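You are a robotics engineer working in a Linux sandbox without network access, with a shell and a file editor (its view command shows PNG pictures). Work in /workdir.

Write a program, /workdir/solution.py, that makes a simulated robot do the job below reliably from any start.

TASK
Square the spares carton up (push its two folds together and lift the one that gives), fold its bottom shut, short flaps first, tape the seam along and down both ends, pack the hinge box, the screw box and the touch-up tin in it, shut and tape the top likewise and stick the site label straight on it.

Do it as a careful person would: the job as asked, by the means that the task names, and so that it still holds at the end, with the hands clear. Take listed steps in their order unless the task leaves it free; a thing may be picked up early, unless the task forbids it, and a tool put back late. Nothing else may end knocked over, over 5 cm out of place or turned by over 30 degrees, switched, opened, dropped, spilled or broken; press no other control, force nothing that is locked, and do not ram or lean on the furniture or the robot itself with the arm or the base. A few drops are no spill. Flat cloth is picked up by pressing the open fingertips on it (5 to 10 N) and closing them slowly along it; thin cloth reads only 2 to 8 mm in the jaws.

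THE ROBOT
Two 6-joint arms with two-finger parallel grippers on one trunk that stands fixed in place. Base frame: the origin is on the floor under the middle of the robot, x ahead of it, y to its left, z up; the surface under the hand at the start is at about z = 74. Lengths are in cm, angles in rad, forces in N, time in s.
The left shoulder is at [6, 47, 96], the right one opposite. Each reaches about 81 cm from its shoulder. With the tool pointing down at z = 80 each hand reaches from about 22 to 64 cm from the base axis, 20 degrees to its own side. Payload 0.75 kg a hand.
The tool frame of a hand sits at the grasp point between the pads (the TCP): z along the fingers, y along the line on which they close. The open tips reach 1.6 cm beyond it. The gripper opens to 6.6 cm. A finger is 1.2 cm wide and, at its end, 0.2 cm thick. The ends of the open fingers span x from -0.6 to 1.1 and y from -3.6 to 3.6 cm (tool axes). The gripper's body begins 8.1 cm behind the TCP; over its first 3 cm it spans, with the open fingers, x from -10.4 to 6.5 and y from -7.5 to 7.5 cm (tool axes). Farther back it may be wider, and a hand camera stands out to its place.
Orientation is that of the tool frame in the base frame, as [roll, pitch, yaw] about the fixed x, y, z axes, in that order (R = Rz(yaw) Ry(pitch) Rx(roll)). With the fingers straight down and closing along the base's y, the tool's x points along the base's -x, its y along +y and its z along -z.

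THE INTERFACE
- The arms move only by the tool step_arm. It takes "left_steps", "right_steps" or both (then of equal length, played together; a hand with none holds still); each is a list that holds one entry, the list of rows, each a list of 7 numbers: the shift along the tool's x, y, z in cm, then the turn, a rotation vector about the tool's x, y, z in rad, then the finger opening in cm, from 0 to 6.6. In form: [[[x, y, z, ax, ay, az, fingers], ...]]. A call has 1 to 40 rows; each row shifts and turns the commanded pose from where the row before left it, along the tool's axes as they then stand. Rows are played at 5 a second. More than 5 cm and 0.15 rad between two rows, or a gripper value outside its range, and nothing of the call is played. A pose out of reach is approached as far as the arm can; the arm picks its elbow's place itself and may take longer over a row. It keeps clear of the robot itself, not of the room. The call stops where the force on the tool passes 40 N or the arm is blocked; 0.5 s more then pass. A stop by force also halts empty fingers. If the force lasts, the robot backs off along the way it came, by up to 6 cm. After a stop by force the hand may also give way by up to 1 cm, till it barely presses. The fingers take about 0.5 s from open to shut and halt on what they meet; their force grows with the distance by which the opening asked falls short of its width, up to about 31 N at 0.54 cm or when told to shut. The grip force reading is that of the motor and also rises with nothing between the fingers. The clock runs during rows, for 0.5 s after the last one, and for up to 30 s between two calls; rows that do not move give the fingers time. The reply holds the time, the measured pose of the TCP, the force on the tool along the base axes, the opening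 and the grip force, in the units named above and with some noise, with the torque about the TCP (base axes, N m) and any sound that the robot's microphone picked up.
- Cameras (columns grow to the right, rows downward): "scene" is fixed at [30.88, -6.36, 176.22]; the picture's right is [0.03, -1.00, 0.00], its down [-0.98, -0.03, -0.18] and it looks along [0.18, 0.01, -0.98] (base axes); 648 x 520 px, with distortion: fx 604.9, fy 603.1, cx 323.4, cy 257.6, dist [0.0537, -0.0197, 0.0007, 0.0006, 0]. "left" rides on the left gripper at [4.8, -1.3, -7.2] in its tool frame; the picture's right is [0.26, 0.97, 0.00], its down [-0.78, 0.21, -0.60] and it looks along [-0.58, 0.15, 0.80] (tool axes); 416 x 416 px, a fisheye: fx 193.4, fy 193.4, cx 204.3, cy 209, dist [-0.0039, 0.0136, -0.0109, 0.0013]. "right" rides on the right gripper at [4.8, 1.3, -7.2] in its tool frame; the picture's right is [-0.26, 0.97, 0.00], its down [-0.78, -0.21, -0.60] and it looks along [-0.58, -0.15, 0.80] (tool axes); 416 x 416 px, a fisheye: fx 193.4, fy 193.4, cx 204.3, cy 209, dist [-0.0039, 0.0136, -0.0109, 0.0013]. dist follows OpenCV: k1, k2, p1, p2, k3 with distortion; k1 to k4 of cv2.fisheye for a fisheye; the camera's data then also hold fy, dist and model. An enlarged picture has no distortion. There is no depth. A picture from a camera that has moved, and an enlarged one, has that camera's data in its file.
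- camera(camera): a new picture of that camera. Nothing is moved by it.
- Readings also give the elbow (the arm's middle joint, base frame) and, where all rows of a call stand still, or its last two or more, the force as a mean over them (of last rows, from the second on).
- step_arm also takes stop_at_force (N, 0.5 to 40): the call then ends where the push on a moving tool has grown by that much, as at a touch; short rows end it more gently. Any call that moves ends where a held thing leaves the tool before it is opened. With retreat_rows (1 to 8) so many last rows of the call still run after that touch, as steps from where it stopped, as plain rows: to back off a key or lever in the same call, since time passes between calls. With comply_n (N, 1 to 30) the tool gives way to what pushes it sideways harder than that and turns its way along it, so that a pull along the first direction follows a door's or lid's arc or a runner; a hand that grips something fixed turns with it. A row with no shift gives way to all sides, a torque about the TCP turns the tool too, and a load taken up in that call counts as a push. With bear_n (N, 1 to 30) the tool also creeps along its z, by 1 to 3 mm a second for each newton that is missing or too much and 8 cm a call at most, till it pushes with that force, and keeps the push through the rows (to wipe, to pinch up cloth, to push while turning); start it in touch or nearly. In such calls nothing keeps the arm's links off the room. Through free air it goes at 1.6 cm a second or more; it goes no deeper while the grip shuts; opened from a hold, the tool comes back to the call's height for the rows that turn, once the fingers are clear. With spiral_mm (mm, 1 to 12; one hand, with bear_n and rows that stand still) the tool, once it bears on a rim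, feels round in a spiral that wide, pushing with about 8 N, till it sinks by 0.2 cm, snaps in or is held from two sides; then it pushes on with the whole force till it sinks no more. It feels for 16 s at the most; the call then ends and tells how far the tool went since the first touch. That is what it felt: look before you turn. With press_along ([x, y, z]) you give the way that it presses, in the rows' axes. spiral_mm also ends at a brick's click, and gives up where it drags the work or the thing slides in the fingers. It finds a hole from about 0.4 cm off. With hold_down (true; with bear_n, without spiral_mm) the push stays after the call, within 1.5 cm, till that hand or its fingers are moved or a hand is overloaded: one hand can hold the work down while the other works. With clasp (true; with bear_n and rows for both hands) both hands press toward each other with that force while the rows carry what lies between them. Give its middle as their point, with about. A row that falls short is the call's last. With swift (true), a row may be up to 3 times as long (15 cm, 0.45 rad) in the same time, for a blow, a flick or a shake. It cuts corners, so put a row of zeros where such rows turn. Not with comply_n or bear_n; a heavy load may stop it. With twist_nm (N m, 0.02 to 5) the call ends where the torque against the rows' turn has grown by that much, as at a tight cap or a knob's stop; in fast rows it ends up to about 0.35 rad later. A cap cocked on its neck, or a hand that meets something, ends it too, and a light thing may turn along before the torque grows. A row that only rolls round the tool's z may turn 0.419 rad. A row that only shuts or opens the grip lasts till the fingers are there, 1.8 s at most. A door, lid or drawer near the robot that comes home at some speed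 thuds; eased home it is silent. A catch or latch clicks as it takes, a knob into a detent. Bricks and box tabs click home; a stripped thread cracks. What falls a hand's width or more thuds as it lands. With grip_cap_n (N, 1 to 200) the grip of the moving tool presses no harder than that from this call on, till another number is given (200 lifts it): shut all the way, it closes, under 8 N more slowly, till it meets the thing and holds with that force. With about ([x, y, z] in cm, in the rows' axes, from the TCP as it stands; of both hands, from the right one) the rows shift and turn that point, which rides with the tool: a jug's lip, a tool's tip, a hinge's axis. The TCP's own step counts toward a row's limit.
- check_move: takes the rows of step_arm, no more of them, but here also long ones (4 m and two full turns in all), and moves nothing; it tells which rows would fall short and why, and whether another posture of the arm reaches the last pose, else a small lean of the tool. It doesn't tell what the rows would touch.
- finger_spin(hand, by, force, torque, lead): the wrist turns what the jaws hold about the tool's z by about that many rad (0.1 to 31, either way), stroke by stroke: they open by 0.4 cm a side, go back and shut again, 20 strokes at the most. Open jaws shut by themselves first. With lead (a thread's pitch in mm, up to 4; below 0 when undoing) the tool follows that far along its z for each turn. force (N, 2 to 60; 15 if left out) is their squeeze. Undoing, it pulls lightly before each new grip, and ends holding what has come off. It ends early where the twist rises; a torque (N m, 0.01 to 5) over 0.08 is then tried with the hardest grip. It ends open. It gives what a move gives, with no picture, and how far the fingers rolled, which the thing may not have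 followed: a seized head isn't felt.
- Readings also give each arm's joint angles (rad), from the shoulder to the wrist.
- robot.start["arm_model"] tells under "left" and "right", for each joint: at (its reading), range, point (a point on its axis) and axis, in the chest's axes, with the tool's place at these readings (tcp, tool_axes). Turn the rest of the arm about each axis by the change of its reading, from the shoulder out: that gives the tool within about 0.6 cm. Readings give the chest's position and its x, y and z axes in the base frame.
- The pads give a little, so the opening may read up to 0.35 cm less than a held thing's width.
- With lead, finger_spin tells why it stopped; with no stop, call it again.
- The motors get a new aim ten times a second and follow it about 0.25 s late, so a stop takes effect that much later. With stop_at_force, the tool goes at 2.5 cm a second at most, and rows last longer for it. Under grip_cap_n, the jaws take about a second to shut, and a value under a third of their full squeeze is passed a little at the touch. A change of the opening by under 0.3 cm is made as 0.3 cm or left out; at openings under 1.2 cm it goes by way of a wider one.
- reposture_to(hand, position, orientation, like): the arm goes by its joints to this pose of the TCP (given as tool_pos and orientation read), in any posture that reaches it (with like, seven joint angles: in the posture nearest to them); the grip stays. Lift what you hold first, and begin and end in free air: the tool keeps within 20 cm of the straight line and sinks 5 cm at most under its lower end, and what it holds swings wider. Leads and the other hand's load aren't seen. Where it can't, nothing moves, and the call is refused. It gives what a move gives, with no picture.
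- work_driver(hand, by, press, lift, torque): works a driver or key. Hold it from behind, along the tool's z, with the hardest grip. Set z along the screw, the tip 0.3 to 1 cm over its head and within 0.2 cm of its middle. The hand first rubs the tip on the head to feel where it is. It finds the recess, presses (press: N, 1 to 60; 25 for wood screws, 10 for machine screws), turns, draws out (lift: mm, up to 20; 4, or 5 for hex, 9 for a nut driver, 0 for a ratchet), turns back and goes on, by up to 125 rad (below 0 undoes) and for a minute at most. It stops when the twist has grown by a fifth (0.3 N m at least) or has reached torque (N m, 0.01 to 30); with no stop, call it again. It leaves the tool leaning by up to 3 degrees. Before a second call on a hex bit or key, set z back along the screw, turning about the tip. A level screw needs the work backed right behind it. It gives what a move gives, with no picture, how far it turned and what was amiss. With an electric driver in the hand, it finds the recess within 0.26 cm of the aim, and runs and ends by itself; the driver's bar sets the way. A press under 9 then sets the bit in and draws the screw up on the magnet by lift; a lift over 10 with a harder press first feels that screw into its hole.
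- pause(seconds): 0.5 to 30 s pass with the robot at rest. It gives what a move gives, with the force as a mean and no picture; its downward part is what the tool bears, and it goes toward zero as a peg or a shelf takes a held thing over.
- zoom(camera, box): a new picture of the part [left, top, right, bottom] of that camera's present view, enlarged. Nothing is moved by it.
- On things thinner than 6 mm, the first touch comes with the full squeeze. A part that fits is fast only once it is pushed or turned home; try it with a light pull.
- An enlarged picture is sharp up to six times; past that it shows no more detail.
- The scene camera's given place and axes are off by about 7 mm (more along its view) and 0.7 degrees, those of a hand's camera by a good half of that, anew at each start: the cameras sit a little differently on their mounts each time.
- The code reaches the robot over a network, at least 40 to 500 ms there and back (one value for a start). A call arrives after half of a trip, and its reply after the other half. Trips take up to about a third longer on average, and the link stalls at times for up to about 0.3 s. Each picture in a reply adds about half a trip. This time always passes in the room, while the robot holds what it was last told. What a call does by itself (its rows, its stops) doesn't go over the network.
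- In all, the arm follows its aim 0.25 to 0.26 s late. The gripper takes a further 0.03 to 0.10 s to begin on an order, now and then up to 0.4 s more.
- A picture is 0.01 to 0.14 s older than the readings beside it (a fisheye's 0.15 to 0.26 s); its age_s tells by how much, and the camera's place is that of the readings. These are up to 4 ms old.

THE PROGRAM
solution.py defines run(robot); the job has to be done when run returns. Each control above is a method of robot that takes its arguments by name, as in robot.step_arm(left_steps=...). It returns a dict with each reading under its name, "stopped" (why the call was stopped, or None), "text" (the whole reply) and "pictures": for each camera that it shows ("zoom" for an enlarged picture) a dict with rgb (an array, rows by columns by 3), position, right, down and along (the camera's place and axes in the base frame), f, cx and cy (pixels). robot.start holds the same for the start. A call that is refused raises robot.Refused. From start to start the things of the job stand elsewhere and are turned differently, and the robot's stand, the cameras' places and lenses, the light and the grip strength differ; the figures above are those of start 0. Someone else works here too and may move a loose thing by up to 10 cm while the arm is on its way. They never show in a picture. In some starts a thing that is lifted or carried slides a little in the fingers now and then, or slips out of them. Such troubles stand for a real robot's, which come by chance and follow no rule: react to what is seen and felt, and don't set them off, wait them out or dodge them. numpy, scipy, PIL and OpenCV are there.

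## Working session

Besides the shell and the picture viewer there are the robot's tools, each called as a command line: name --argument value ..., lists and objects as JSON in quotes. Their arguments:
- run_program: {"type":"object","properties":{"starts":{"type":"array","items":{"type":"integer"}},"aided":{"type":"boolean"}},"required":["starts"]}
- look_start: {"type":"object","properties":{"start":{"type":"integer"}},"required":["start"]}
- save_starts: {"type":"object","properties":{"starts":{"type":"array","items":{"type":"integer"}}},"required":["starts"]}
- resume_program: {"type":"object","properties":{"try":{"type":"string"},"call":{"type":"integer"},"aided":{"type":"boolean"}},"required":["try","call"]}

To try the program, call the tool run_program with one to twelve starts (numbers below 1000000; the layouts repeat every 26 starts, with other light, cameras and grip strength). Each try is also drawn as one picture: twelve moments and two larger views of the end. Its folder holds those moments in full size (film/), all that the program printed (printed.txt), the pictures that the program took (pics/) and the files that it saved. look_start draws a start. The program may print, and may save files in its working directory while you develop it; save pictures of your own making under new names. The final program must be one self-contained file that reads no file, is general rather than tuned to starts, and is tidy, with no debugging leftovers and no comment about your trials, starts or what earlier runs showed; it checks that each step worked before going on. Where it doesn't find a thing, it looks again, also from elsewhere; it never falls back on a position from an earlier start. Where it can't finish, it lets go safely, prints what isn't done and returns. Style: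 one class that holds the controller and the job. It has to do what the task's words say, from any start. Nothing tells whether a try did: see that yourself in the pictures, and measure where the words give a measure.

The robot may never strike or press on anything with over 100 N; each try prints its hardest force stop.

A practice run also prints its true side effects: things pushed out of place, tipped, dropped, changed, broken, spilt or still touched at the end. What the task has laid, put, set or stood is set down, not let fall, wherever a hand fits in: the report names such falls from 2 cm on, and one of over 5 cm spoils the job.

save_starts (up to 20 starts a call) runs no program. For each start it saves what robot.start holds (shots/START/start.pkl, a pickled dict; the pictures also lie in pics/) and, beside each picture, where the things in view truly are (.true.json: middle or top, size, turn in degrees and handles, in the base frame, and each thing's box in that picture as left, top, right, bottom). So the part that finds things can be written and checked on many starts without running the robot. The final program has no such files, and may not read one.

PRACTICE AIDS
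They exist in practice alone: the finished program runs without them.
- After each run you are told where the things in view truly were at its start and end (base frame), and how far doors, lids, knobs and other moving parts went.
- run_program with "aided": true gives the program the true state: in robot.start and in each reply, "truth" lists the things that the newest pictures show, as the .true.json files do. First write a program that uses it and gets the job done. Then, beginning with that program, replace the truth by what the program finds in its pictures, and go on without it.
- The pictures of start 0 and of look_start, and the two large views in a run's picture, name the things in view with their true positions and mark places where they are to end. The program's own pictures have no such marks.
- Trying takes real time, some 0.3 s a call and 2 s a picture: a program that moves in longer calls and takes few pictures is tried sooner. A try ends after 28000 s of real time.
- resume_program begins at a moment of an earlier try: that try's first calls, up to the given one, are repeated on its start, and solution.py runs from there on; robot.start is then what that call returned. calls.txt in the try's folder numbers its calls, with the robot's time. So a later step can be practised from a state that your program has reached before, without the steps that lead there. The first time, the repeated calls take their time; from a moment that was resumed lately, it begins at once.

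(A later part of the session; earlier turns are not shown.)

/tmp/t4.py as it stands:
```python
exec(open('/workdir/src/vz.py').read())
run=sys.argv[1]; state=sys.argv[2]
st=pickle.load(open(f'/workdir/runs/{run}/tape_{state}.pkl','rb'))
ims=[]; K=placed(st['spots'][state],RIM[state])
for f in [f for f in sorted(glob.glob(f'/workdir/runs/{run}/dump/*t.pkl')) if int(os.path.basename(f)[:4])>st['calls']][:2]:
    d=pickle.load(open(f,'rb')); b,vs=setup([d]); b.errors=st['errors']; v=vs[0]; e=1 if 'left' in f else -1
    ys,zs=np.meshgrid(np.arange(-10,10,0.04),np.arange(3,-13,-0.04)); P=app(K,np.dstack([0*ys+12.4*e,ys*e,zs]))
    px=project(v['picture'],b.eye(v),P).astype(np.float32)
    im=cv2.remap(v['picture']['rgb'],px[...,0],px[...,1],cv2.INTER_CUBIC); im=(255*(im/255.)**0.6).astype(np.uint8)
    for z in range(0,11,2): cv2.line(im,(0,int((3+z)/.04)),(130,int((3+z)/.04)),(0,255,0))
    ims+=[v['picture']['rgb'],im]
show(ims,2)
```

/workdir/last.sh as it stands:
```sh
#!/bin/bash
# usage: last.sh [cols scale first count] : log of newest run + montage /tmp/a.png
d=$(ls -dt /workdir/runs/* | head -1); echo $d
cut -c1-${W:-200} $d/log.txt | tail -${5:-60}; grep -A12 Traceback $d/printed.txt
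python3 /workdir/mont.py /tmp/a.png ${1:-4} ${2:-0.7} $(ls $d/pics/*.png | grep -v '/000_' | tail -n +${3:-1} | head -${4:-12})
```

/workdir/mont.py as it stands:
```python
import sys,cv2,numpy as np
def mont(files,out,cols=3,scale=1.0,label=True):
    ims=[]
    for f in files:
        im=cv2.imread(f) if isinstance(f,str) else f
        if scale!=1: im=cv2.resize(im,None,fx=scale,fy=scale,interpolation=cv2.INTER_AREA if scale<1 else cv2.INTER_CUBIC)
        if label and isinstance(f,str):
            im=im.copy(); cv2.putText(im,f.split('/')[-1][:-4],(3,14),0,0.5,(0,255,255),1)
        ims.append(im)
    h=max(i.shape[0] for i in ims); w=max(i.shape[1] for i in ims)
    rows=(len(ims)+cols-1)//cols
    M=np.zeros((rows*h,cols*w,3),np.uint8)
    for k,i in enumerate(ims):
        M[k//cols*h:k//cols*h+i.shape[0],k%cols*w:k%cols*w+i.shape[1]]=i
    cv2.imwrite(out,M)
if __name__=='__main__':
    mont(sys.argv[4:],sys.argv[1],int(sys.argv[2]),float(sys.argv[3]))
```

```bash
cd /workdir; W=170 ./last.sh 3 0.6 1 6 210 | sed 's/R p\[[^]]*\] e\[[^]]*\] \(.*roller\)/\1/; s/  */ /g' 
```

```text
/workdir/runs/088_start26
[266] carry:1641 R p[ 49.8 -18.6 96.7] e[ 0.1 0.1 -0.1] F[-8. -6. -3.] w3.98
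[267] carry:1641 L p[41.1 -1.1 90.9] e[0.4 0.1 0. ] F[-4. 6. 0.] w3.97 R p[ 48.8 -18.8 91.1] e[ 0.2 -0.1 0.2] F[11. 7. 0.] w3.98
[268] carry:1641 L p[41.2 -1.2 90.9] e[0.4 0.1 0. ] F[-3. 5. 1.] w0.25 R p[ 48.8 -18.8 91.1] e[ 0.1 -0. 0.2] F[ 9. 7. -1.] w0.24
[269] carry:1641 L p[47.7 3.3 92. ] e[-0. -0.1 -0.1] F[-6. 5. -1.] w0.25 R p[30.3 -4.4 91.9] e[ 0.1 -0. -0.2] F[-4. -5. 0.] w0.24
[270] carry:1641 L p[48. 3.5 91. ] e[0.3 0.1 0. ] F[ 0. -0. 3.] w0.25 R p[30.4 -4.2 91.1] e[0.2 0.2 0.1] F[-0. 1. 8.] w0.24
[271] carry:1641 L p[47.9 3.6 90.8] e[ 0.2 0.2 -0.2] F[ 1. -1. 2.] w3.55 R p[30.3 -4.4 90.7] e[ 0.1 -0. -0.3] F[ 1. -0. 2.] w3.54
[272] carry:1641 L p[48. 7.2 95.8] e[0.2 0.4 0. ] F[ 9. -5. -2.] w3.55 R p[30.5 -5.6 96.8] e[ 0.3 -0.1 0. ] F[-0. -0. -4.] w3.54
[273] carry:1643 L p[ 31.5 42.6 110.4] e[ 0.2 0.4 -0.3] F[ 4. -1. 2.] w3.55
[274] carry:1643 R p[ 31. -42.6 111.2] e[-0.1 -0.4 -0.4] F[4. 1. 3.] w3.54
 find upright share [0.71 0.68] [39. -0.2 90.9 87.1 -0.8 2. 4.2 -1.3] true [39.2 -0.1 90. 91.2 0.1 0.1 -1.3 -0.4]
 T ltf=0 rtf=0 lw=91 rw=91 | spares [30.5, -0.1, 79.2] y90.0 t90 | inside [39.2, -0.1, 74.8] y90.0 tNone
== carry_upright_crease call 275 t 657
#### pack ('hinge box',) t=657 cpu=3
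[276] hover:1556 L p[47.5 26.6 85.8] e[ 0. -0.3 0.4] F[-4. 1. 2.] w6.6
 find hinge box share [1.] [46.4 26.8 0.3] true [46.6 26.4 0. ]
[278] pick:1571 L p[47.4 26.8 76.3] e[-0.1 -0. -0.1] F[ 0. -0. 2.] w6.6
[279] pick:1571 L p[47.4 26.8 76.2] e[-0.1 -0. -0.2] F[-1. 2. 5.] w5.11
[280] pick:1577 L p[47.5 26.6 84.5] e[-0. -0.2 0.1] F[ 1. 0. -6.] w5.11
[281] put:1581 L p[40.2 -0.7 97. ] e[-0.1 -0.4 -0.2] F[-7. 12. -4.] w5.11
[282] put:1581 L p[40.6 -6.5 79.7] e[ 0.1 0.4 -0.2] F[ 0. -1. -0.] w5.11
[283] put:1581 L p[40.6 -6.6 77.8] e[ 0.1 0.3 -0.1] F[ 1. -1. 1.] w5.11
[284] put:1583 L p[40.6 -6.5 77.7] e[ 0.2 0.4 -0.2] F[ 0. -2. 3.] w6.31
[285] put:1583 L p[40.4 0.2 97.4] e[0.1 0.4 0.2] F[-5. 10. -2.] w6.31
 T bbf=90 fbf=90 rbf=90 btf=-0 ftf=-1 ltf=0 rtf=0 bw=89 lw=91 rw=91 | spares [30.5, -0.1, 79.2] y90.0 t90 | inside [39.2, -0.1, 74.8] y90.0 tNone
== pack_hinge call 285 t 680
#### pack ('screw box',) t=680 cpu=4
[286] hover:1556 L p[60. 27.4 85.2] e[-0.2 0.5 -0.2] F[ 1. -1. 2.] w6.6
 find screw box share [0.47 0.47] [60.1 26.9 -0.7] true [60.2 26.4 0. ]
[288] pick:1571 L p[60.1 27.1 76.2] e[ 0. 0.2 -0.2] F[1. 0. 3.] w6.6
[289] pick:1571 L p[60.1 27. 76.1] e[-0.1 0.1 -0.3] F[-4. 2. 4.] w4.72
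[290] pick:1577 L p[60.1 26.8 84.5] e[-0. -0.1 0.1] F[ 1. -0. -6.] w4.72
[291] put:1581 L p[40.2 -0.2 96.9] e[-0.2 0. -0.3] F[-3. 4. -2.] w4.72
[292] put:1581 L p[40.5 6.5 79.7] e[0.2 0. 0. ] F[-1. 1. 0.] w4.72
[293] put:1581 L p[40.5 6.5 77.8] e[0.2 0. 0.1] F[-0. -1. 0.] w4.72
[294] put:1583 L p[40.5 6.6 77.6] e[ 0.2 0.1 -0.1] F[-1. 3. 2.] w5.92
[295] put:1583 L p[40.4 -0.2 97.1] e[ 0. -0. -0.] F[-6. 10. -2.] w5.92
 T bbf=90 fbf=90 lbf=90 btf=-0 ftf=-1 ltf=0 rtf=0 bw=89 lw=91 rw=91 | spares [30.5, -0.1, 79.2] y90.0 t90 | inside [39.2, -0.1, 74.8] y90.0 tNone
== pack_screw call 295 t 704
#### pack ('tin',) t=704 cpu=4
[296] hover:1556 L p[36.4 36.7 85.3] e[-0. 0. -0.1] F[ 0. -0. 4.] w6.6
 find tin share [0.66 0.66] [36.5 36.8 0. ] true [ 36.7 36.4 -113. ]
 tight pick:1571 l0sing=0.4
[298] pick:1571 L p[36.3 36.6 76.4] e[-0.1 -0.1 -0. ] F[-1. 0. 1.] w6.6
[299] pick:1571 L p[36.3 36.7 76.3] e[-0.1 -0.1 -0.1] F[1. 0. 5.] w5.02
[300] pick:1577 L p[36.5 36.6 84.5] e[ 0.1 -0.1 0.1] F[ 0. 1. -4.] w5.02
[301] put:1581 L p[39.9 -0.5 97.2] e[-0.5 -0.3 -0.2] F[-6. 9. -4.] w5.02
[302] put:1581 L p[40.6 -0.1 79.2] e[ 0.2 0.1 -0.2] F[-0. 1. 1.] w5.02
[303] put:1581 L p[40.8 0. 77.3] e[0.4 0.2 0. ] F[-1. 3. 5.] w5.02
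[304] put:1583 L p[40.7 -0. 77.1] e[ 0.4 0.2 -0.2] F[-1. 2. 2.] w6.22
[305] put:1583 L p[40.7 -0. 97.1] e[ 0.3 0.2 -0.2] F[-6. 10. -3.] w6.22
 T bbf=90 fbf=90 lbf=90 btf=-0 ftf=-1 ltf=0 rtf=0 bw=89 lw=91 rw=91 | spares [30.5, -0.1, 79.2] y90.0 t90 | inside [39.2, -0.2, 74.8] y90.0 tNone
== pack_tin call 305 t 730
#### fold_shorts ('upright',) t=730 cpu=4
[306] fold_shorts:1648 L p[39.2 13.8 98.3] e[ 0.4 0.3 -0.1] F[ 6. -5. 0.] w3.91
[307] fold_shorts:1648 R p[ 39.1 -13.4 98.4] e[-0. 0.5 0. ] F[-4. -4. -1.] w4.04
[308] fold_shorts:1648 L p[39.4 5.3 82.2] e[-0.1 0.3 0.1] F[-0. -4. 12.] w3.83 R p[40.1 -5.7 82.2] e[-0.2 -0.1 0.1] F[-1. 6. 14.] w3.92
[309] fold_shorts:1648 L p[38.5 5.5 90.9] e[-0.1 0.1 0.3] F[ 1. 0. -2.] w3.91 R p[39.3 -6. 90.8] e[-0.1 -0.2 0.1] F[ 0. 0. -4.] w4.04
[310] fold_shorts:1648 L p[38.5 7.4 97.6] e[-0.1 0. 0.2] F[ 1. -2. -4.] w3.91 R p[39.3 -8. 97.6] e[-0.1 -0.2 0.3] F[-0. 1. -4.] w4.04
[311] fold_shorts:1649 L p[ 31.1 42. 110.6] e[-0.2 -0.2 -0.1] F[ 4. -2. 2.] w3.91
[312] fold_shorts:1649 R p[ 30.9 -42.5 111.5] e[-0.2 -0.3 -0.1] F[4. 2. 2.] w4.04
 find upright share [0.81] [39. -0.1 91.2 87.7 65.8 65.8 -0.9 -0.9] true [39.1 -0.3 90. 91.2 68.1 66.9 -1.5 -0.4]
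 T ltf=68 rtf=67 lw=91 rw=91 | spares [30.5, -0.3, 79.2] y90.0 t90 | inside [39.1, -0.3, 74.8] y90.0 tNone
== fold_shorts_upright call 313 t 748
#### carry ['upright', 'shut']
[314] carry:1641 L p[47.9 7.6 95.9] e[0.4 0. 0.1] F[-6. 4. -1.] w3.91
[315] carry:1641 R p[30.8 -5.1 96.4] e[ 0.4 0.2 -0.4] F[-3. -6. -1.] w4.04
[316] carry:1641 L p[47.5 4.2 90.8] e[-0.1 0. -0.1] F[-6. 5. -0.] w3.91 R p[30.4 -4.5 91.1] e[-0. -0.2 0.2] F[2. 0. 3.] w4.04
[317] carry:1641 L p[47.7 4.1 91. ] e[ 0.1 -0. 0.1] F[-1. 2. 1.] w0.25 R p[30.4 -4.4 91.1] e[ 0. -0.1 0.2] F[2. 2. 4.] w0.24
[318] carry:1641 L p[44.9 -1.5 91.5] e[-0.5 -0.1 -0.6] F[-5. 6. -3.] w0.25 R p[ 42.1 -20.5 92. ] e[-0.2 -0.3 -0.1] F[-5. -4. -3.] w0.24
[319] carry:1641 L p[45.1 -1.4 91. ] e[-0.3 -0.1 0. ] F[-0. -1. 4.] w0.25 R p[ 42.2 -20.4 91.2] e[-0.1 -0.2 0.2] F[0. 1. 5.] w0.24
[320] carry:1641 L p[45.2 -1.2 90.8] e[-0.2 0.1 -0.2] F[ 1. -0. 2.] w3.55 R p[ 42.2 -20.4 91.1] e[-0.1 -0.2 0.1] F[0. 1. 3.] w3.54
[321] carry:1641 L p[42.3 0.7 96.1] e[-0.2 0.1 0.3] F[ 4. -7. -0.] w3.55 R p[ 43.1 -20.9 97.2] e[-0.1 -0.1 0.4] F[ 0. -0. -3.] w3.54
[322] carry:1643 L p[ 30.9 42.1 110.4] e[-0.4 -0.1 -0.3] F[ 3. -2. 2.] w3.55
[323] carry:1643 R p[ 30.8 -42.8 111.7] e[-0.3 -0.6 0.1] F[4. 1. 2.] w3.54
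 find upright share [0.68 0.72] [ 43.4 -11. 145.5 90. 65.8 71. 1.5 0.9] true [39.1 -0.3 90. 91.2 68. 66.8 -0. -0.1]
 T ftf=-0 ltf=68 | spares [38.2, -18.3, 79.2] y145.0 t90
== carry_upright_shut call 324 t 775
#### fold_longs ('upright',) t=775 cpu=6
[325] fold_longs:1654 L p[36.5 5. 93.3] e[0.5 0.4 0.1] F[-2. 4. 2.] w4.06
[326] fold_longs:1654 R p[ 42.5 -11.8 95.9] e[ 0. 0.4 -0.1] F[-6. -6. 0.] w3.54
[327] fold_longs:1654 L p[40.4 1.4 90.5] e[-0.1 -0.2 -0.2] F[-3. 5. 1.] w4.06
[328] fold_longs:1654 L p[40.5 1.4 90.5] e[ 0. -0.1 -0.2] F[-4. 4. 2.] w0.25
[329] fold_longs:1654 R p[ 42.3 -12.3 86.3] e[-0.3 -0. 0. ] F[1. 1. 4.] w3.54
[330] fold_longs:1654 R p[ 42.4 -12.4 86.5] e[-0.1 -0.2 0.2] F[-1. -2. 11.] w6.17
[331] fold_longs:1654 R p[ 42.7 -12.3 83.1] e[ 0.1 -0. 0.9] F[-4. -4. 14.] w4.55
[332] fold_longs:1654 L p[38.5 -1.7 89.1] e[ 0.3 0.1 -0.1] F[-1. 4. 8.] w0.25
[333] fold_longs:1654 L p[38.5 -1.7 89.1] e[ 0.3 0.1 -0.1] F[0. 4. 5.] w0.25 R p[ 42.5 -12.5 82. ] e[-0. -0.2 -0.2] F[2. 2. 2.] w2.96
[334] fold_longs:1654 R p[ 42.5 -12.5 97.3] e[-0. -0.2 0.3] F[-0. 0. -3.] w2.96
[335] fold_longs:1654 R p[ 36.2 -23.6 93.2] e[ 0.1 -0.3 0. ] F[1. 1. 1.] w0.0
[336] fold_longs:1654 L p[37.4 -3.3 86.4] e[ 0.3 0.1 -0. ] F[-2. 7. 6.] w0.25
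[337] fold_longs:1654 L p[38.2 -1.7 89.1] e[ 0. 0.1 -0.1] F[ 4. -8. -0.] w0.25
[338] fold_longs:1654 L p[38.2 -1.7 89.2] e[ 0. 0.1 -0. ] F[ 2. -6. -5.] w3.05
[339] fold_longs:1654 L p[32.6 -0. 91.5] e[-0.1 0. 0.3] F[ 2. -6. -4.] w3.05
 find upright share [0.82] [ 43.2 -11. 145.7 90. 82. 82. 1. 29.7] true [ 43. -11.3 145. 91. 87.1 83.9 -0. 32.6]
[341] fold_longs:1656 L p[48.6 -1.9 91.1] e[ 0.1 -0.3 -0.4] F[-8. 6. 0.] w0.0
[342] fold_longs:1656 R p[ 36.3 -22.3 90.8] e[-0.3 0.1 -0.2] F[-0. -1. 3.] w0.0
[343] fold_longs:1656 L p[45.4 -7.8 87.2] e[1. 0.6 1. ] F[3. 0. 6.] w0.0 R p[ 38.5 -19.7 91.7] e[ 0.1 -0. 0.1] F[-5. -5. 0.] w0.0
[344] fold_longs:1656 L p[43.9 -8.5 86.2] e[-0.5 -0.1 0. ] F[ 2. -4. 22.] w0.0
[345] fold_longs:1656 L p[43.9 -8.5 86.2] e[-0.5 -0.1 0. ] F[ 2. -5. 22.] w0.0 R p[ 42.4 -14.2 86.2] e[-0. -0.3 0. ] F[-11. -11. 21.] w0.0
[346] fold_longs:1656 L p[47.2 -3.2 91.6] e[-0. 0.3 0.2] F[ 8. -8. -1.] w0.0
[347] fold_longs:1656 L p[40.4 -4.8 91.8] e[0. 0.1 0.2] F[ 0. -2. 3.] w4.64
[348] fold_longs:1656 L p[38.2 -7.3 86.2] e[-0.3 0.5 -0. ] F[-6. 12. 16.] w4.64
[349] fold_longs:1656 L p[38.2 -7.4 86.2] e[-0.2 0.4 -0.1] F[-3. 5. 31.] w4.63 R p[ 39.3 -18.6 92. ] e[0.1 0. 0.2] F[ 5. 4. -3.] w0.0
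 find upright share [0.76 0.76] [ 43.2 -11.1 145.5 90.1 90. 90. 90. 90. ] true [ 43. -11.5 145. 91. 90. 90. 90.3 90.3]
 T bbf=90 fbf=90 lbf=90 rbf=90 btf=90 ftf=90 ltf=90 rtf=90 bw=89 lw=91 rw=91 | spares [38.1, -18.6, 79.2] y145.0 t90
== fold_longs_upright call 350 t 845
#### tape ('upright',) t=845 cpu=7
[352] hover:1556 R p[ 48.3 -54.7 86.3] e[0.1 0.1 0. ] F[-6. 1. -0.] w5.5
 find gun share [0.79 0.77] [ 51.6 -52.3 2. ] true [ 51. -52.7 1. ]
[354] take_gun:1664 R p[ 48.3 -54. 76.3] e[ 0.1 0.2 -0. ] F[1. 0. 2.] w5.5
[355] take_gun:1664 R p[ 48.3 -53.8 76.2] e[ 0. 0.3 -0.1] F[-3. 1. 4.] w2.18
[356] take_gun:1669 F[ 6. -4. -8.] w2.18 roller [-42.4 24.3 0.2] aim [-42.4 24.7 -0. ] s-0
[357] tape:1697 F[ 4. 1. -1.] w2.18 roller [ 2.2 10.3 41.4] aim [ 1.9 10.3 42.3] s-179
[359] tape:1697 F[-6. -1. -2.] w2.18 roller [-15.6 0.3 -7.3] aim [-16. 0. -6.] s114
 slip [0.66 0.68 0.69 0.69 0.65 0.23] roller [ 0.25 0. -0.32] swing 1.6
 gun in hand (age 0): centre [-0.3 0.2 0. ] handle [-0.3 0.1 -0.1] pivot -0.9
[362] tape:1699 F[-0. -0. -9.] w2.18 roller [-16. -0.1 -5.6] aim [-16. -0. -6.] s114
[363] tape:1699 F[-8. -0. -1.] w2.18 roller [-14.5 0.3 -5.2] aim [-14.4 -0. -5.2] s123
 NOTE 364 heard: rip, snap, rip
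[364] tape:1699 F[ 3. -4. -2.] w2.21 roller [-13.2 -0.1 -4.9] aim [-13.6 0. -4.8] s126
 NOTE 365 heard: snap, rip
[365] tape:1699 F[12. -2. -9.] w2.26 roller [-12.8 -0.4 -3. ] aim [-13.6 0. -2.6] s126
[366] tape:1699 F[ 11. -2. -10.] w2.26 roller [-12.7 -0.3 -0.9] aim [-13.6 0. -0.6] s126
[367] tape:1699 F[ 9. 2. -7.] w2.18 roller [-11.2 -0.1 2.2] aim [-11.2 0. 2.4] s98
 NOTE 368 heard: rip
[368] tape:1699 F[4. 1. 8.] w2.18 roller [-11.1 -0.1 1.4] aim [-10.5 -0. 1.3] s98
 NOTE 369 heard: rip
[369] tape:1699 F[6. 2. 1.] w2.18 roller [-9.2 0.1 1.4] aim [-8.5 0. 1.3] s93
 NOTE 370 heard: rip
[370] tape:1699 F[6. 1. 3.] w2.18 roller [-7.4 0.1 1.4] aim [-6.5 0. 1.3] s90
 NOTE 371 heard: rip
[371] tape:1699 F[6. 0. 3.] w2.18 roller [-5.4 0.1 1.3] aim [-4.5 0. 1.3] s86
 NOTE 372 heard: rip
[372] tape:1699 F[5. 0. 3.] w2.18 roller [-3.5 0.2 1.4] aim [-2.5 0. 1.3] s82
[373] tape:1699 L p[38.2 -7.7 86.3] e[-0.2 0.1 0. ] F[-2. 4. 3.] w4.64
[374] tape:1699 L p[44.4 -3.5 90.3] e[-0.1 0.2 0.2] F[-7. 6. 1.] w0.0
[375] tape:1699 L p[44.7 -3.6 86.3] e[0.2 0.1 0.1] F[ 2. -0. 4.] w0.0
[376] tape:1699 L p[44.5 -3.8 86.2] e[-0. -0.1 0. ] F[-8. 6. 28.] w0.0
 NOTE 377 heard: rip
[377] tape:1699 F[4. 2. 1.] w2.18 roller [-1.4 0.2 1.3] aim [-0.5 -0. 1.3] s77
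 NOTE 378 heard: rip
[378] tape:1699 F[4. 3. 2.] w2.18 roller [0.7 0.2 1.3] aim [ 1.5 -0. 1.3] s72
 NOTE 379 heard: rip
[379] tape:1699 F[4. 4. 3.] w2.18 roller [2.8 0.2 1.2] aim [ 3.5 -0. 1.3] s67
 NOTE 380 heard: rip
[380] tape:1699 F[ 1. -0. 9.] w2.18 roller [4.5 0.2 1.1] aim [5.5 0. 1.3] s61
[381] tape:1699 F[-0. -4. 7.] w2.2 roller [6.4 0.2 0.9] aim [7.5 0. 1.3] s56
 NOTE 382 heard: rip, rip
[382] coax:1262 F[-2. -4. 6.] w2.24 roller [6.8 0.1 0.7] aim [7.9 0. 1.3] s55
 NOTE 383 heard: rip
[383] tape:1699 F[-0. -4. 4.] w2.24 roller [8.9 0.2 0.6] aim [ 9.5 -0. 1.3] s52
 NOTE 384 heard: rip
[384] tape:1699 F[-0. -5. 3.] w2.24 roller [11. 0.3 0.5] aim [11.5 0. 1.3] s47
[385] tape:1699 F[ 1. -6. 0.] w2.18 roller [14.3 -0.1 -1.2] aim [14.6 0. -0.8] s17
 NOTE 386 heard: rip
[386] tape:1699 F[ -5. 10. -10.] w2.22 roller [13.2 -0.3 -1.1] aim [13.6 0. -1. ] s17
 NOTE 387 heard: rip
[387] tape:1699 F[-5. 3. -8.] w2.26 roller [12.8 -0.2 -3.1] aim [13.6 0. -3. ] s22
 NOTE 388 heard: rip, snap, rip
[388] tape:1699 F[-4. 2. -7.] w2.3 roller [12.4 -0.1 -5. ] aim [13.6 0. -5. ] s27
 NOTE 389 heard: snap
[389] tape:1699 F[ 0. 8. -8.] w2.29 roller [18.8 -0.1 3.3] aim [19. -0. 4.] s61
[390] tape:1699 L p[44.5 -4. 86.3] e[-0. -0.3 0.1] F[-0. -0. 7.] w0.0
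[391] tape:1699 L p[47.1 1. 91.3] e[0.6 0.2 0.1] F[11. -9. -1.] w0.0
[392] lay_gun_down:1687 F[ 4. 2. -0.] w2.18 roller [-1.3 11.2 49. ] aim [-1.6 10.8 49.3] s171
[394] lay_gun_down:1687 F[-6. 4. -2.] w2.18 roller [-42.2 24.9 -1. ] aim [-42.4 24.7 -0. ] s2
[395] lay_gun_down:1687 F[ 3. 1. -4.] w2.18 roller [-44.7 24.7 -6.4] aim [-44.7 24.9 -7. ] s-1
[396] lay_gun_down:1687 R p[ 48. -54.2 76.2] e[ 0.1 -0. 0.1] F[-1. -0. 6.] w2.18
[397] lay_gun_down:1687 R p[ 47.9 -54.3 76.1] e[-0.1 -0.1 -0.1] F[-2. -1. 4.] w5.48
[398] lay_gun_down:1687 R p[ 48. -54.3 86.4] e[ 0. -0.1 0.2] F[ 0. -0. -4.] w5.5
[399] tape:1701 L p[ 31.1 42.4 110.3] e[-0.2 0.2 -0.4] F[ 4. -2. 2.] w0.0
[400] tape:1701 R p[ 30.6 -42.2 111.3] e[-0.5 0.1 -0.3] F[2. 0. 1.] w5.5
 find upright share [0.69 0.69] [ 43.3 -11.3 145.4 90. 90. 90. 90. 90. ] true [ 43. -11.5 145. 91. 90. 90. 90.2 90.3]
 T ftf=90 ltf=90 | spares [38.1, -18.6, 79.2] y145.0 t90
== tape_upright call 401 t 968
[402] peek:1898 L p[28.1 28.7 80.9] e[ 0.3 -0.1 0.3] F[1. 1. 3.] w6.58
[404] peek:1898 L p[ 31.3 42.4 110.4] e[-0. 0.2 -0.3] F[ 0. -0. -3.] w6.58
[405] peek:1898 R p[ 48. -37.3 99.5] e[ 0.4 -0.2 0.1] F[-6. -0. -1.] w6.59
[407] peek:1898 R p[ 30.8 -42.3 111.6] e[-0.3 -0.1 0. ] F[4. 1. 2.] w6.59
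#### stick_label () t=986 cpu=10
 find label share [0.94] [60.5 13.6 0.5] true [60.5 13. 0. ]
 tight stick_label:1723 l1label#5=-1.2
[409] stick_label:1723 L p[48.5 15. 84.5] e[ 0. -0.1 0.1] F[ 0. -0. 2.] w2.98
[410] stick_label:1723 L p[55. 13.5 82.1] e[0.1 0. 0.1] F[-4. 3. 2.] w2.98
[411] stick_label:1723 L p[55.2 13.4 82.7] e[ 0.3 -0.1 0.7] F[-9. 6. 9.] w0.01
[412] stick_label:1723 L p[42.8 13.4 96.2] e[-0. -0. 0.2] F[-0. -1. -5.] w0.0
[413] stick_label:1724 L p[42.4 -5.9 95.3] e[-0.1 -0.2 -0.1] F[-3. 5. 1.] w0.0
[414] stick_label:1724 L p[42.4 -5.6 91.2] e[-0.1 -0. -0.2] F[ 1. -1. 2.] w0.0
[415] stick_label:1724 L p[41.3 -4.6 85.8] e[0.1 0.2 0.2] F[-0. 0. 4.] w0.0
[416] stick_label:1724 R p[ 48.6 -10.2 91.8] e[-0.1 0.4 -0.1] F[-5. -4. 1.] w0.0
[417] stick_label:1724 R p[ 48.8 -10.6 87.8] e[ 0.1 -0.1 -0.1] F[1. 1. 2.] w0.0
[418] stick_label:1724 R p[ 48.8 -10.6 86.3] e[ 0.1 -0. 0.2] F[ 0. 0. 14.] w0.0
[419] stick_label:1724 R p[ 48.9 -10.7 88. ] e[ 0.2 -0.1 0.2] F[ 1. 1. -4.] w0.0
[420] stick_label:1724 R p[46.9 -9.4 88.1] e[ 0.3 -0.2 0.3] F[ 6. 7. -2.] w0.0
[421] stick_label:1724 R p[47. -9.4 86.3] e[ 0.3 -0.2 0.2] F[-1. 1. 14.] w0.0
[422] stick_label:1724 R p[46.9 -9.5 88. ] e[ 0.2 -0.3 0.2] F[ 2. 1. -3.] w0.0
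[423] stick_label:1724 R p[44.8 -7.9 88.1] e[ 0.2 -0.1 0.2] F[ 7. 6. -2.] w0.0
[424] stick_label:1724 R p[44.7 -7.9 86.3] e[ 0.1 -0.1 0.2] F[-2. -1. 14.] w0.0
[425] stick_label:1724 L p[41.3 -4.5 86.3] e[0.1 0.2 0.1] F[ 3. -6. -5.] w1.42
[426] stick_label:1724 L p[38.5 -2.7 86.6] e[0.2 0.1 0.4] F[ 3. -5. -5.] w1.42
[427] stick_label:1724 L p[36.9 -1.5 92.6] e[0.2 0.1 0.2] F[ 0. -0. -4.] w1.42
[428] stick_label:1724 R p[44.7 -7.8 88. ] e[ 0.2 -0.1 0.2] F[ 0. -0. -3.] w0.0
[429] stick_label:1724 R p[42.2 -6.1 88.1] e[ 0.3 -0.1 0.3] F[ 5. 6. -1.] w0.0
[430] stick_label:1724 R p[42.3 -6.1 86.3] e[ 0.3 -0.2 0.2] F[ 2. 2. 16.] w0.0
[431] stick_label:1724 R p[42.2 -6.2 88. ] e[ 0.3 -0.3 0.2] F[ 1. 0. -4.] w0.0
[432] stick_label:1724 R p[42.1 -6.3 94.2] e[ 0.1 -0.3 0.3] F[-1. 0. -3.] w0.0
[433] stick_label:1725 L p[ 31.4 42.3 110.2] e[ 0. 0.1 -0.5] F[ 3. -2. 2.] w1.42
[434] stick_label:1725 R p[ 31.1 -42.8 111.4] e[-0. -0.5 -0.1] F[4. 0. 3.] w0.0
 T ftf=90 ltf=90 | spares [38.0, -18.7, 79.2] y145.0 t90
== stick_label call 434 t 1045
```

```bash
cd /workdir/src
python3 /tmp/t4.py 088_start26 upright; cp /tmp/a.png /tmp/b.png; head -20 ../runs/088_start26/log.txt | sed 's/  */ /g' | cut -c1-150
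```

```text
#### turn_over () t=555 cpu=1
[243] turn_over:1706 L p[49.5 1.1 88. ] e[ 0.1 -0.1 0.2] F[-5. 4. 3.] w5.47
[244] turn_over:1706 R p[ 36.9 -22.2 87.9] e[0.3 0.2 0.2] F[ 1. -0. 2.] w5.5
[245] turn_over:1706 L p[48.2 -1.2 87.6] e[ 0.3 0.2 -0.2] F[-5. 6. 2.] w5.47 R p[ 38.3 -20. 87.6] e[ 0.1 -0.1 -0.1] F[-4. -4. 1.] w5.5
[246] turn_over:1706 L p[48.3 -1.2 87.7] e[ 0.4 0.2 -0.1] F[-3. 10. 1.] w5.47 R p[ 38.3 -19.9 87.7] e[ 0.2 -0. -0.1] F[-8. -7. 2.] w5.5
[247] turn_over:1706 L p[41.4 0.7 87.9] e[ 0.5 0.3 -0.2] F[ 6. -2. -3.] w5.47 R p[ 41. -20.6 87.7] e[ 0.2 -0. -0. ] F[-6. -6. 2.] w5.5
[248] turn_over:1706 L p[41. 0.7 87.8] e[ 0.2 0.4 -0.3] F[ 6. -6. -2.] w5.47 R p[ 41.1 -20.6 87.7] e[ 0.2 -0. -0. ] F[-5. -2. 1.] w5.5
[249] turn_over:1706 L p[41.2 3.4 88.2] e[0.3 0.1 0.1] F[ 7. -5. -2.] w5.47 R p[ 41.2 -23.4 88. ] e[0.3 0.1 0.3] F[ 5. 2. -4.] w5.5
[250] turn_over:1708 L p[ 31.1 42.4 110.5] e[-0.2 0.2 -0.2] F[ 4. -1. 3.] w5.47
[251] turn_over:1708 R p[ 31. -42.5 111.4] e[-0.1 -0.2 -0.2] F[ 1. 1. -2.] w5.5
 find inverted share [0.51 0.76] [ 47.2 -9.9 178.9 92.2 90. 90. 90. 90. ] true [ 47.3 -10.4 179. 91.3 90. 90. 90.2 90.3]
[253] turn_over:1709 L p[47.5 2.8 85.9] e[ 0.1 -0.3 -0.1] F[-5. 3. 2.] w5.47
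[254] turn_over:1709 R p[ 47.3 -22.7 86.1] e[0.3 0.4 0. ] F[-6. -1. 3.] w5.5
[255] turn_over:1709 L p[47.4 0.7 86.1] e[0. 0.1 0.1] F[-5. 4. 3.] w5.47 R p[ 47. -20.6 86. ] e[ 0. -0.1 0. ] F[-4. -1. 2.] w5.5
[256] turn_over:1709 L p[47.5 0.6 86.1] e[ 0.1 -0. 0.1] F[-4. 13. 2.] w5.48 R p[ 47.1 -20.6 86. ] e[ 0.1 -0.1 0. ] F[ -0. -10. 2.] w5.5
[257] turn_over:1709 L p[47.2 0.7 89.5] e[-0.2 0. 0.2] F[ 8. 3. -6.] w5.47 R p[ 46.7 -20.5 89.6] e[-0.2 0. 0.3] F[ 6. -6. -5.] w5.5
[258] turn_over:1709 L p[40.7 0.5 93.9] e[-0.4 -0.1 -0.4] F[ 6. 2. -5.] w5.47 R p[ 40.6 -20.5 94.3] e[-0.3 0. 0.1] F[ 6. -6. -4.] w5.5
[259] turn_over:1709 L p[41. 0.7 81.2] e[-0.1 0.1 -0.2] F[-3. 11. 4.] w5.48 R p[ 40.5 -20.3 81.4] e[-0.4 0.2 -0. ] F[-5. -8. 3.] w5.48
[260] turn_over:1709 L p[41.4 0.6 81.5] e[0.3 0.1 0.1] F[-5. 2. 4.] w5.47 R p[ 40.7 -20.5 81.5] e[-0.2 0.1 0.1] F[-3. -2. 3.] w5.5
[261] turn_over:1709 L p[41.4 3.6 82.7] e[0.3 0. 0.4] F[ 4. -3. -5.] w5.47 R p[ 40.9 -23.6 82.9] e[ 0. -0. 0.7] F[ 4. 1. -5.] w5.5
```

View /workdir/runs/088_start26/film.png

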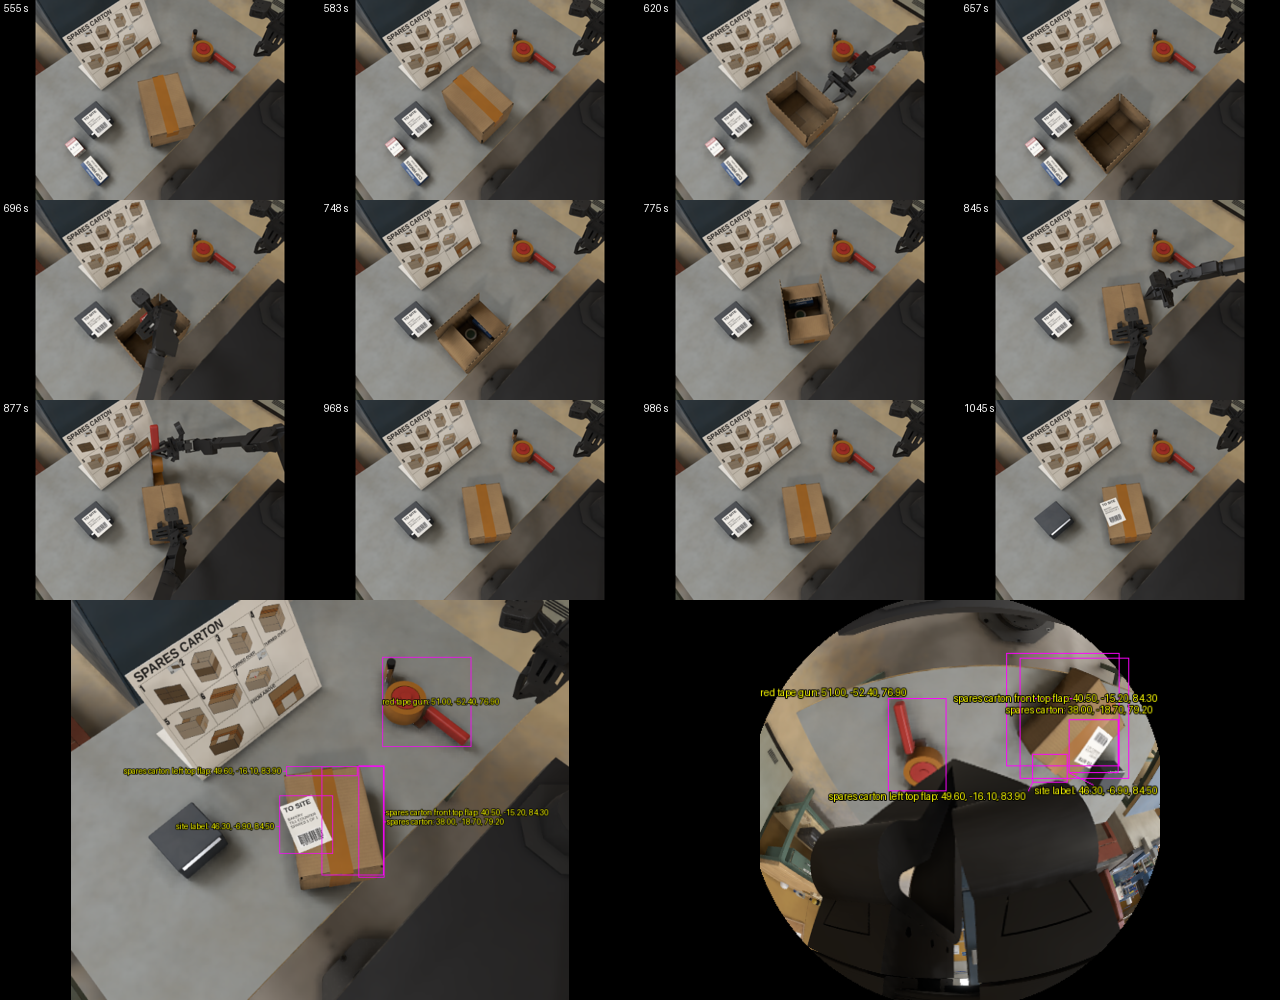

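View /tmp/b.png

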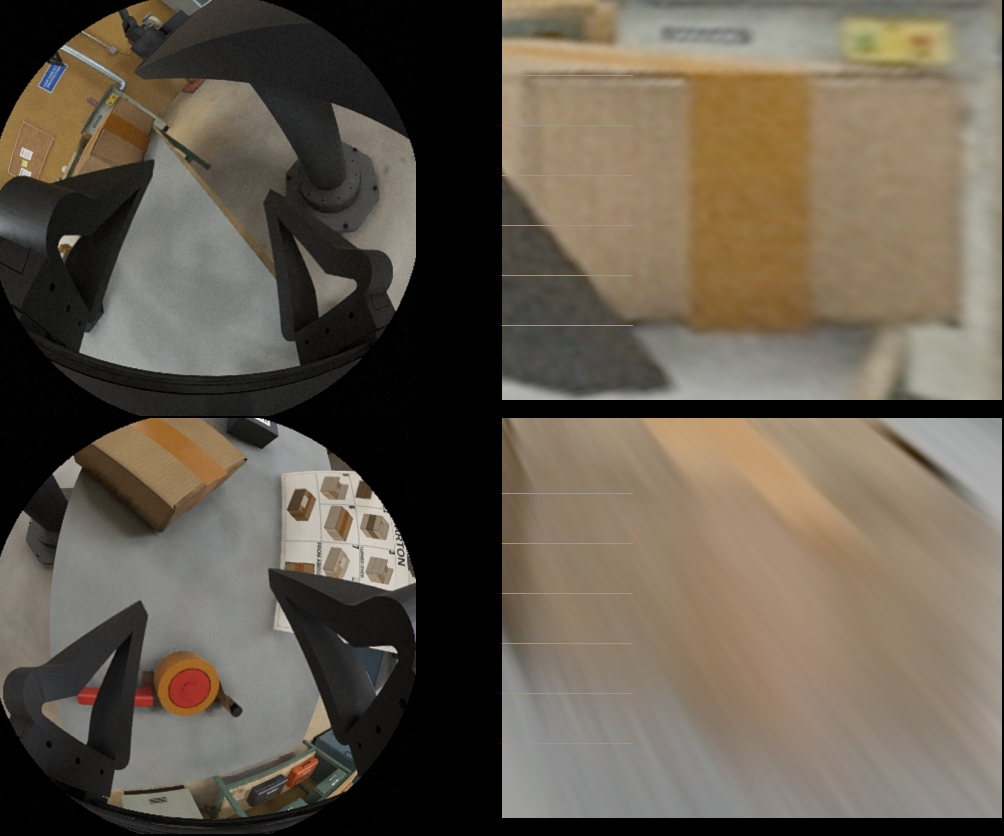

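```bash
cd /workdir/src; cat 30_vision.py
```

```text
# ---------------------------------------------------------------- pictures

def camera_pose(picture):
    R = Rotation.from_matrix(np.column_stack([picture['right'], picture['down'], picture['along']]))
    return pose(picture['position'], R.as_matrix())


def project(picture, eye, points):
    """The pixels at which a camera at the pose eye sees these points."""
    d = (np.asarray(points, float) - eye[:3, 3]) @ eye[:3, :3]
    x, y, z = d[..., 0], d[..., 1], d[..., 2]
    if picture.get('model') == 'fisheye':
        r = np.hypot(x, y) + 1e-9
        angle = np.arctan2(r, z)
        scale = angle * np.polyval([*picture['dist'][::-1], 1], np.minimum(angle, 1.3) ** 2) / r
        x, y = x * scale, y * scale
    else:
        x, y = x / z, y / z
        k1, k2, p1, p2, k3 = picture.get('dist', np.zeros(5))
        r2 = np.minimum(x * x + y * y, 1.5)
        scale = 1 + r2 * (k1 + r2 * (k2 + r2 * k3))
        x, y = x * scale + 2 * p1 * x * y + p2 * (r2 + 2 * x * x), y * scale + 2 * p2 * x * y + p1 * (r2 + 2 * y * y)
    return np.stack([picture['cx'] + picture['f'] * x, picture['cy'] + picture.get('fy', picture['f']) * y], axis=-1)


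def sample(image, pixels):
    """The image's values at these pixels, 0 outside it."""
    pixels = np.float32(pixels)
    return cv2.remap(image, pixels[..., 0], pixels[..., 1], cv2.INTER_LINEAR)


def grid(xs, ys, z):
    return np.stack([*np.meshgrid(xs, ys, indexing='ij'), np.full((len(xs), len(ys)), float(z))], axis=-1)


def ramp(value, low, high):
    return np.clip((value - low) / (high - low), 0, 1)


def table_grey(picture):
    points = grid(np.arange(36, 75), np.arange(-62, 40), TABLE)
    rgb = sample(picture['rgb'], project(picture, camera_pose(picture), points)).reshape(-1, 3) + 1.0
    light = rgb.mean(axis=1)
    plain = (np.abs(rgb[:, 0] - rgb[:, 2]) < 0.34 * light) & (light > 0.55 * np.percentile(light[light > 2], 80))
    return np.float32(np.median(rgb[plain], axis=0))


def colour_maps(picture, grey):
    """How well each pixel fits each of the things' colours, from 0 to 1."""
    rgb = cv2.GaussianBlur(np.float32(picture['rgb']), (0, 0), 0.7) / grey
    r, g, b = rgb.transpose(2, 0, 1) + 0.03
    warm, rosy, light = (r - b) / (r + b), (r - g) / (r + g), rgb.mean(axis=2)
    maps = {'card': ramp(warm, 0.12, 0.22) * ramp(warm, 0.56, 0.48) * ramp(rosy, 0.24, 0.18) * ramp(light, 0.1, 0.2),
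            'orange': ramp(warm, 0.42, 0.55) * ramp(rosy, 0.42, 0.34),
            'red': ramp(rosy, 0.04, 0.14) * ramp(rosy / np.maximum(warm, 0.01), 0.6, 0.8),
            'blue': ramp(warm, -0.04, -0.16) * ramp(light, 0.15, 0.3),
            'green': ramp(rosy, -0.03, -0.08) * ramp(g - b, 0, 0.04),
            'white': ramp(light, 0.95, 1.25) * ramp(np.abs(warm), 0.2, 0.1),
            'pale': ramp(light, 0.55, 1.05),
            'dark': ramp(light, 0.7, 0.5) * ramp(np.abs(warm), 0.3, 0.2),
            'known': np.ones_like(light), 'rgb': rgb}
    maps['paper'] = ramp(light + 3 * warm, 0.8, 1.4) * ramp(warm, 0.25, 0.15)
    maps['face'] = maps['card'] * ramp(light, 0.45, 0.75)
    if picture.get('model') == 'fisheye':
        rows, columns = np.indices(light.shape)
        maps['known'] *= np.hypot(columns - picture['cx'], rows - picture['cy']) < 195
    return maps


def cast(origin, points, parts):
    """The colour that each ray from the origin through the points meets first, '' for none."""
    depth, first = np.full(points.shape[:-1], np.inf), np.full(points.shape[:-1], -1)
    for i, (_, frame, half, rounded) in enumerate(parts):
        start, way = app(inv(frame), origin) / half, (points - origin) @ frame[:3, :3] / half + 1e-9
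        ends = (-1 - start) / way, (1 - start) / way
        near, far = np.minimum(*ends).max(axis=-1), np.maximum(*ends).min(axis=-1)
        hit = (0 < near) & (near < far) & (near < depth)
        if rounded:
            hit &= norm((start + near[..., None] * way)[..., :2]) < 1
        depth[hit], first[hit] = near[hit], i
    return np.array([p[0] for p in parts] + [''])[first]


def hidden(origin, points, balls):
    """Whether one of the balls lies between the origin and each point."""
    way, to = points - origin, balls[:, :3] - origin
    along = way @ to.T / norm(way)[..., None]
    inside = ((to ** 2).sum(axis=1) - along ** 2 < balls[:, 3] ** 2) & (along > 0) & (along < norm(way)[..., None] + 1)
    return inside.any(axis=-1)


def edge_points(half, rounded):
    """Points along a part's edges and the edges' directions, in its own frame and in half sizes."""
    if rounded:
        angles = np.linspace(0, 2 * math.pi, 32, endpoint=False)
        c, s = np.cos(angles), np.sin(angles)
        return np.column_stack([c, s, np.ones(32)]), np.column_stack([-s, c, np.zeros(32)])
    points, directions = [], []
    for axis in np.flatnonzero(half > 0.5):
        steps = np.linspace(-1, 1, int(5 * math.sqrt(half[axis])) + 4)[1:-1]
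        for corner, step in itertools.product(itertools.product((-1, 1), repeat=2), steps):
            if half[2] > 0.05 or corner[1] > 0:
                points.append(np.insert(np.array(corner, float), axis, step))
                directions.append(np.eye(3)[axis])
    return np.array(points), np.array(directions)


def placed_points(parts, index, local):
    frames, halves = (np.array([p[k] for p in parts])[index] for k in (1, 2))
    return np.einsum('nij,nj->ni', frames[:, :3, :3], local * halves) + frames[:, :3, 3]


def outline(view, eye, parts, reach):
    """Matches the outlines of a thing's colours with edges up to reach (cm) away in the picture.

    Gives the parts' numbers, points in their frames, the pixels found for them and the edges' normals there.
    """
    picture, maps, origin = view['picture'], view['maps'], eye[:3, 3]
    marks = [(i, *edge_points(p[2], p[3])) for i, p in enumerate(parts) if p[0] in TRACED]
    index = np.concatenate([[i] * len(points) for i, points, _ in marks])
    local, directions = (np.vstack([m[k] for m in marks]) for k in (1, 2))
    points, colour = placed_points(parts, index, local), np.array([p[0] for p in parts])[index]
    directions = placed_points(parts, index, local + directions) - points
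    directions /= norm(directions)[:, None]
    side = np.cross(directions, points - origin)
    side /= norm(side)[:, None] + 1e-9
    pixel = norm(points - origin) / picture['f']
    offsets = np.column_stack([-2.5 * pixel, -0.2 * pixel, 0.2 * pixel, 2.5 * pixel])
    seen = cast(origin, points[:, None] + offsets[..., None] * side[:, None], parts)
    own = seen == colour[:, None]
    side[own[:, 3]] *= -1
    at = project(picture, eye, points)
    keep = (own[:, 0] == own[:, 1]) & (own[:, 1] != own[:, 2]) & (own[:, 2] == own[:, 3]) & (seen != 'any').all(axis=1)
    keep &= (colour != 'pale') | (seen == 'dark').any(axis=1)
    keep &= (sample(maps['known'], at[None])[0] > 0.9) & ~hidden(origin, points, view['arms'])
    if not keep.any():
        return index[keep], local[keep], at[keep], at[keep], 0
    index, local, points, colour, directions, side, at = (a[keep] for a in (index, local, points, colour, directions, side, at))
    normal = (project(picture, eye, points + 0.05 * directions) - at)[:, ::-1] * [1, -1]
    normal *= np.sign(((project(picture, eye, points + 0.05 * side) - at) * normal).sum(axis=1, keepdims=True)) / norm(normal)[:, None]
    span = np.maximum(reach / pixel[keep], 1.5)[:, None]
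    steps = np.arange(-math.ceil(span.max()) - 3, math.ceil(span.max()) + 3.1, 0.5)
    line = at[:, None] + steps[:, None] * normal[:, None]
    fits = sum(sample(maps[c], line) * (colour == c)[:, None] for c in set(colour))
    dark, known = sample(maps['dark'], line), sample(maps['known'], line)
    drop = (fits[:, :-12] + fits[:, 3:-9] - fits[:, 9:-3] - fits[:, 12:]) / 2 * (known[:, 12:] > 0.9) * (np.abs(steps[6:-6]) <= span)
    drop *= (np.minimum(dark[:, 12:], dark[:, 9:-3]) < 0.5) | (colour == 'pale')[:, None]
    best = (drop - 0.15 * np.abs(steps[6:-6]) / span).argmax(axis=1)
    found = at + steps[6:-6][best][:, None] * normal
    profile = sample(maps['rgb'], found[:, None] + np.linspace(-2.5, 2.5, 11)[:, None] * normal[:, None])
    contrast = profile[:, :1] - profile[:, -1:]
    share = np.clip(((profile - profile[:, -1:]) * contrast).sum(axis=2) / ((contrast ** 2).sum(axis=2) + 1e-6), 0, 1)
    found += ((share.sum(axis=1) - 0.5) / 2 - 2.5)[:, None] * normal
    good = drop[np.arange(len(best)), best] > 0.35
    return index[good], local[good], found[good], normal[good], len(good)


TRACED = ('card', 'face', 'red', 'blue', 'green', 'pale')

SPOT_SPREAD = np.array([3.0, 3, 10, 10, 20, 20, 20, 20])
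ERROR_SPREAD = (np.repeat([0.7, 1.2, 0.012], [2, 1, 3]),  # of the scene camera's place and axes
                np.repeat([0.04, 0.4, 0.006, 0.001, 0.3, 0.5, 0.006], [6, 3, 2, 1, 2, 1, 3]))  # of an arm's joints, footing, camera
NUDGE = 0.001


def nudges(spread):
    return np.vstack([0 * spread, NUDGE * np.diag(spread)])
```

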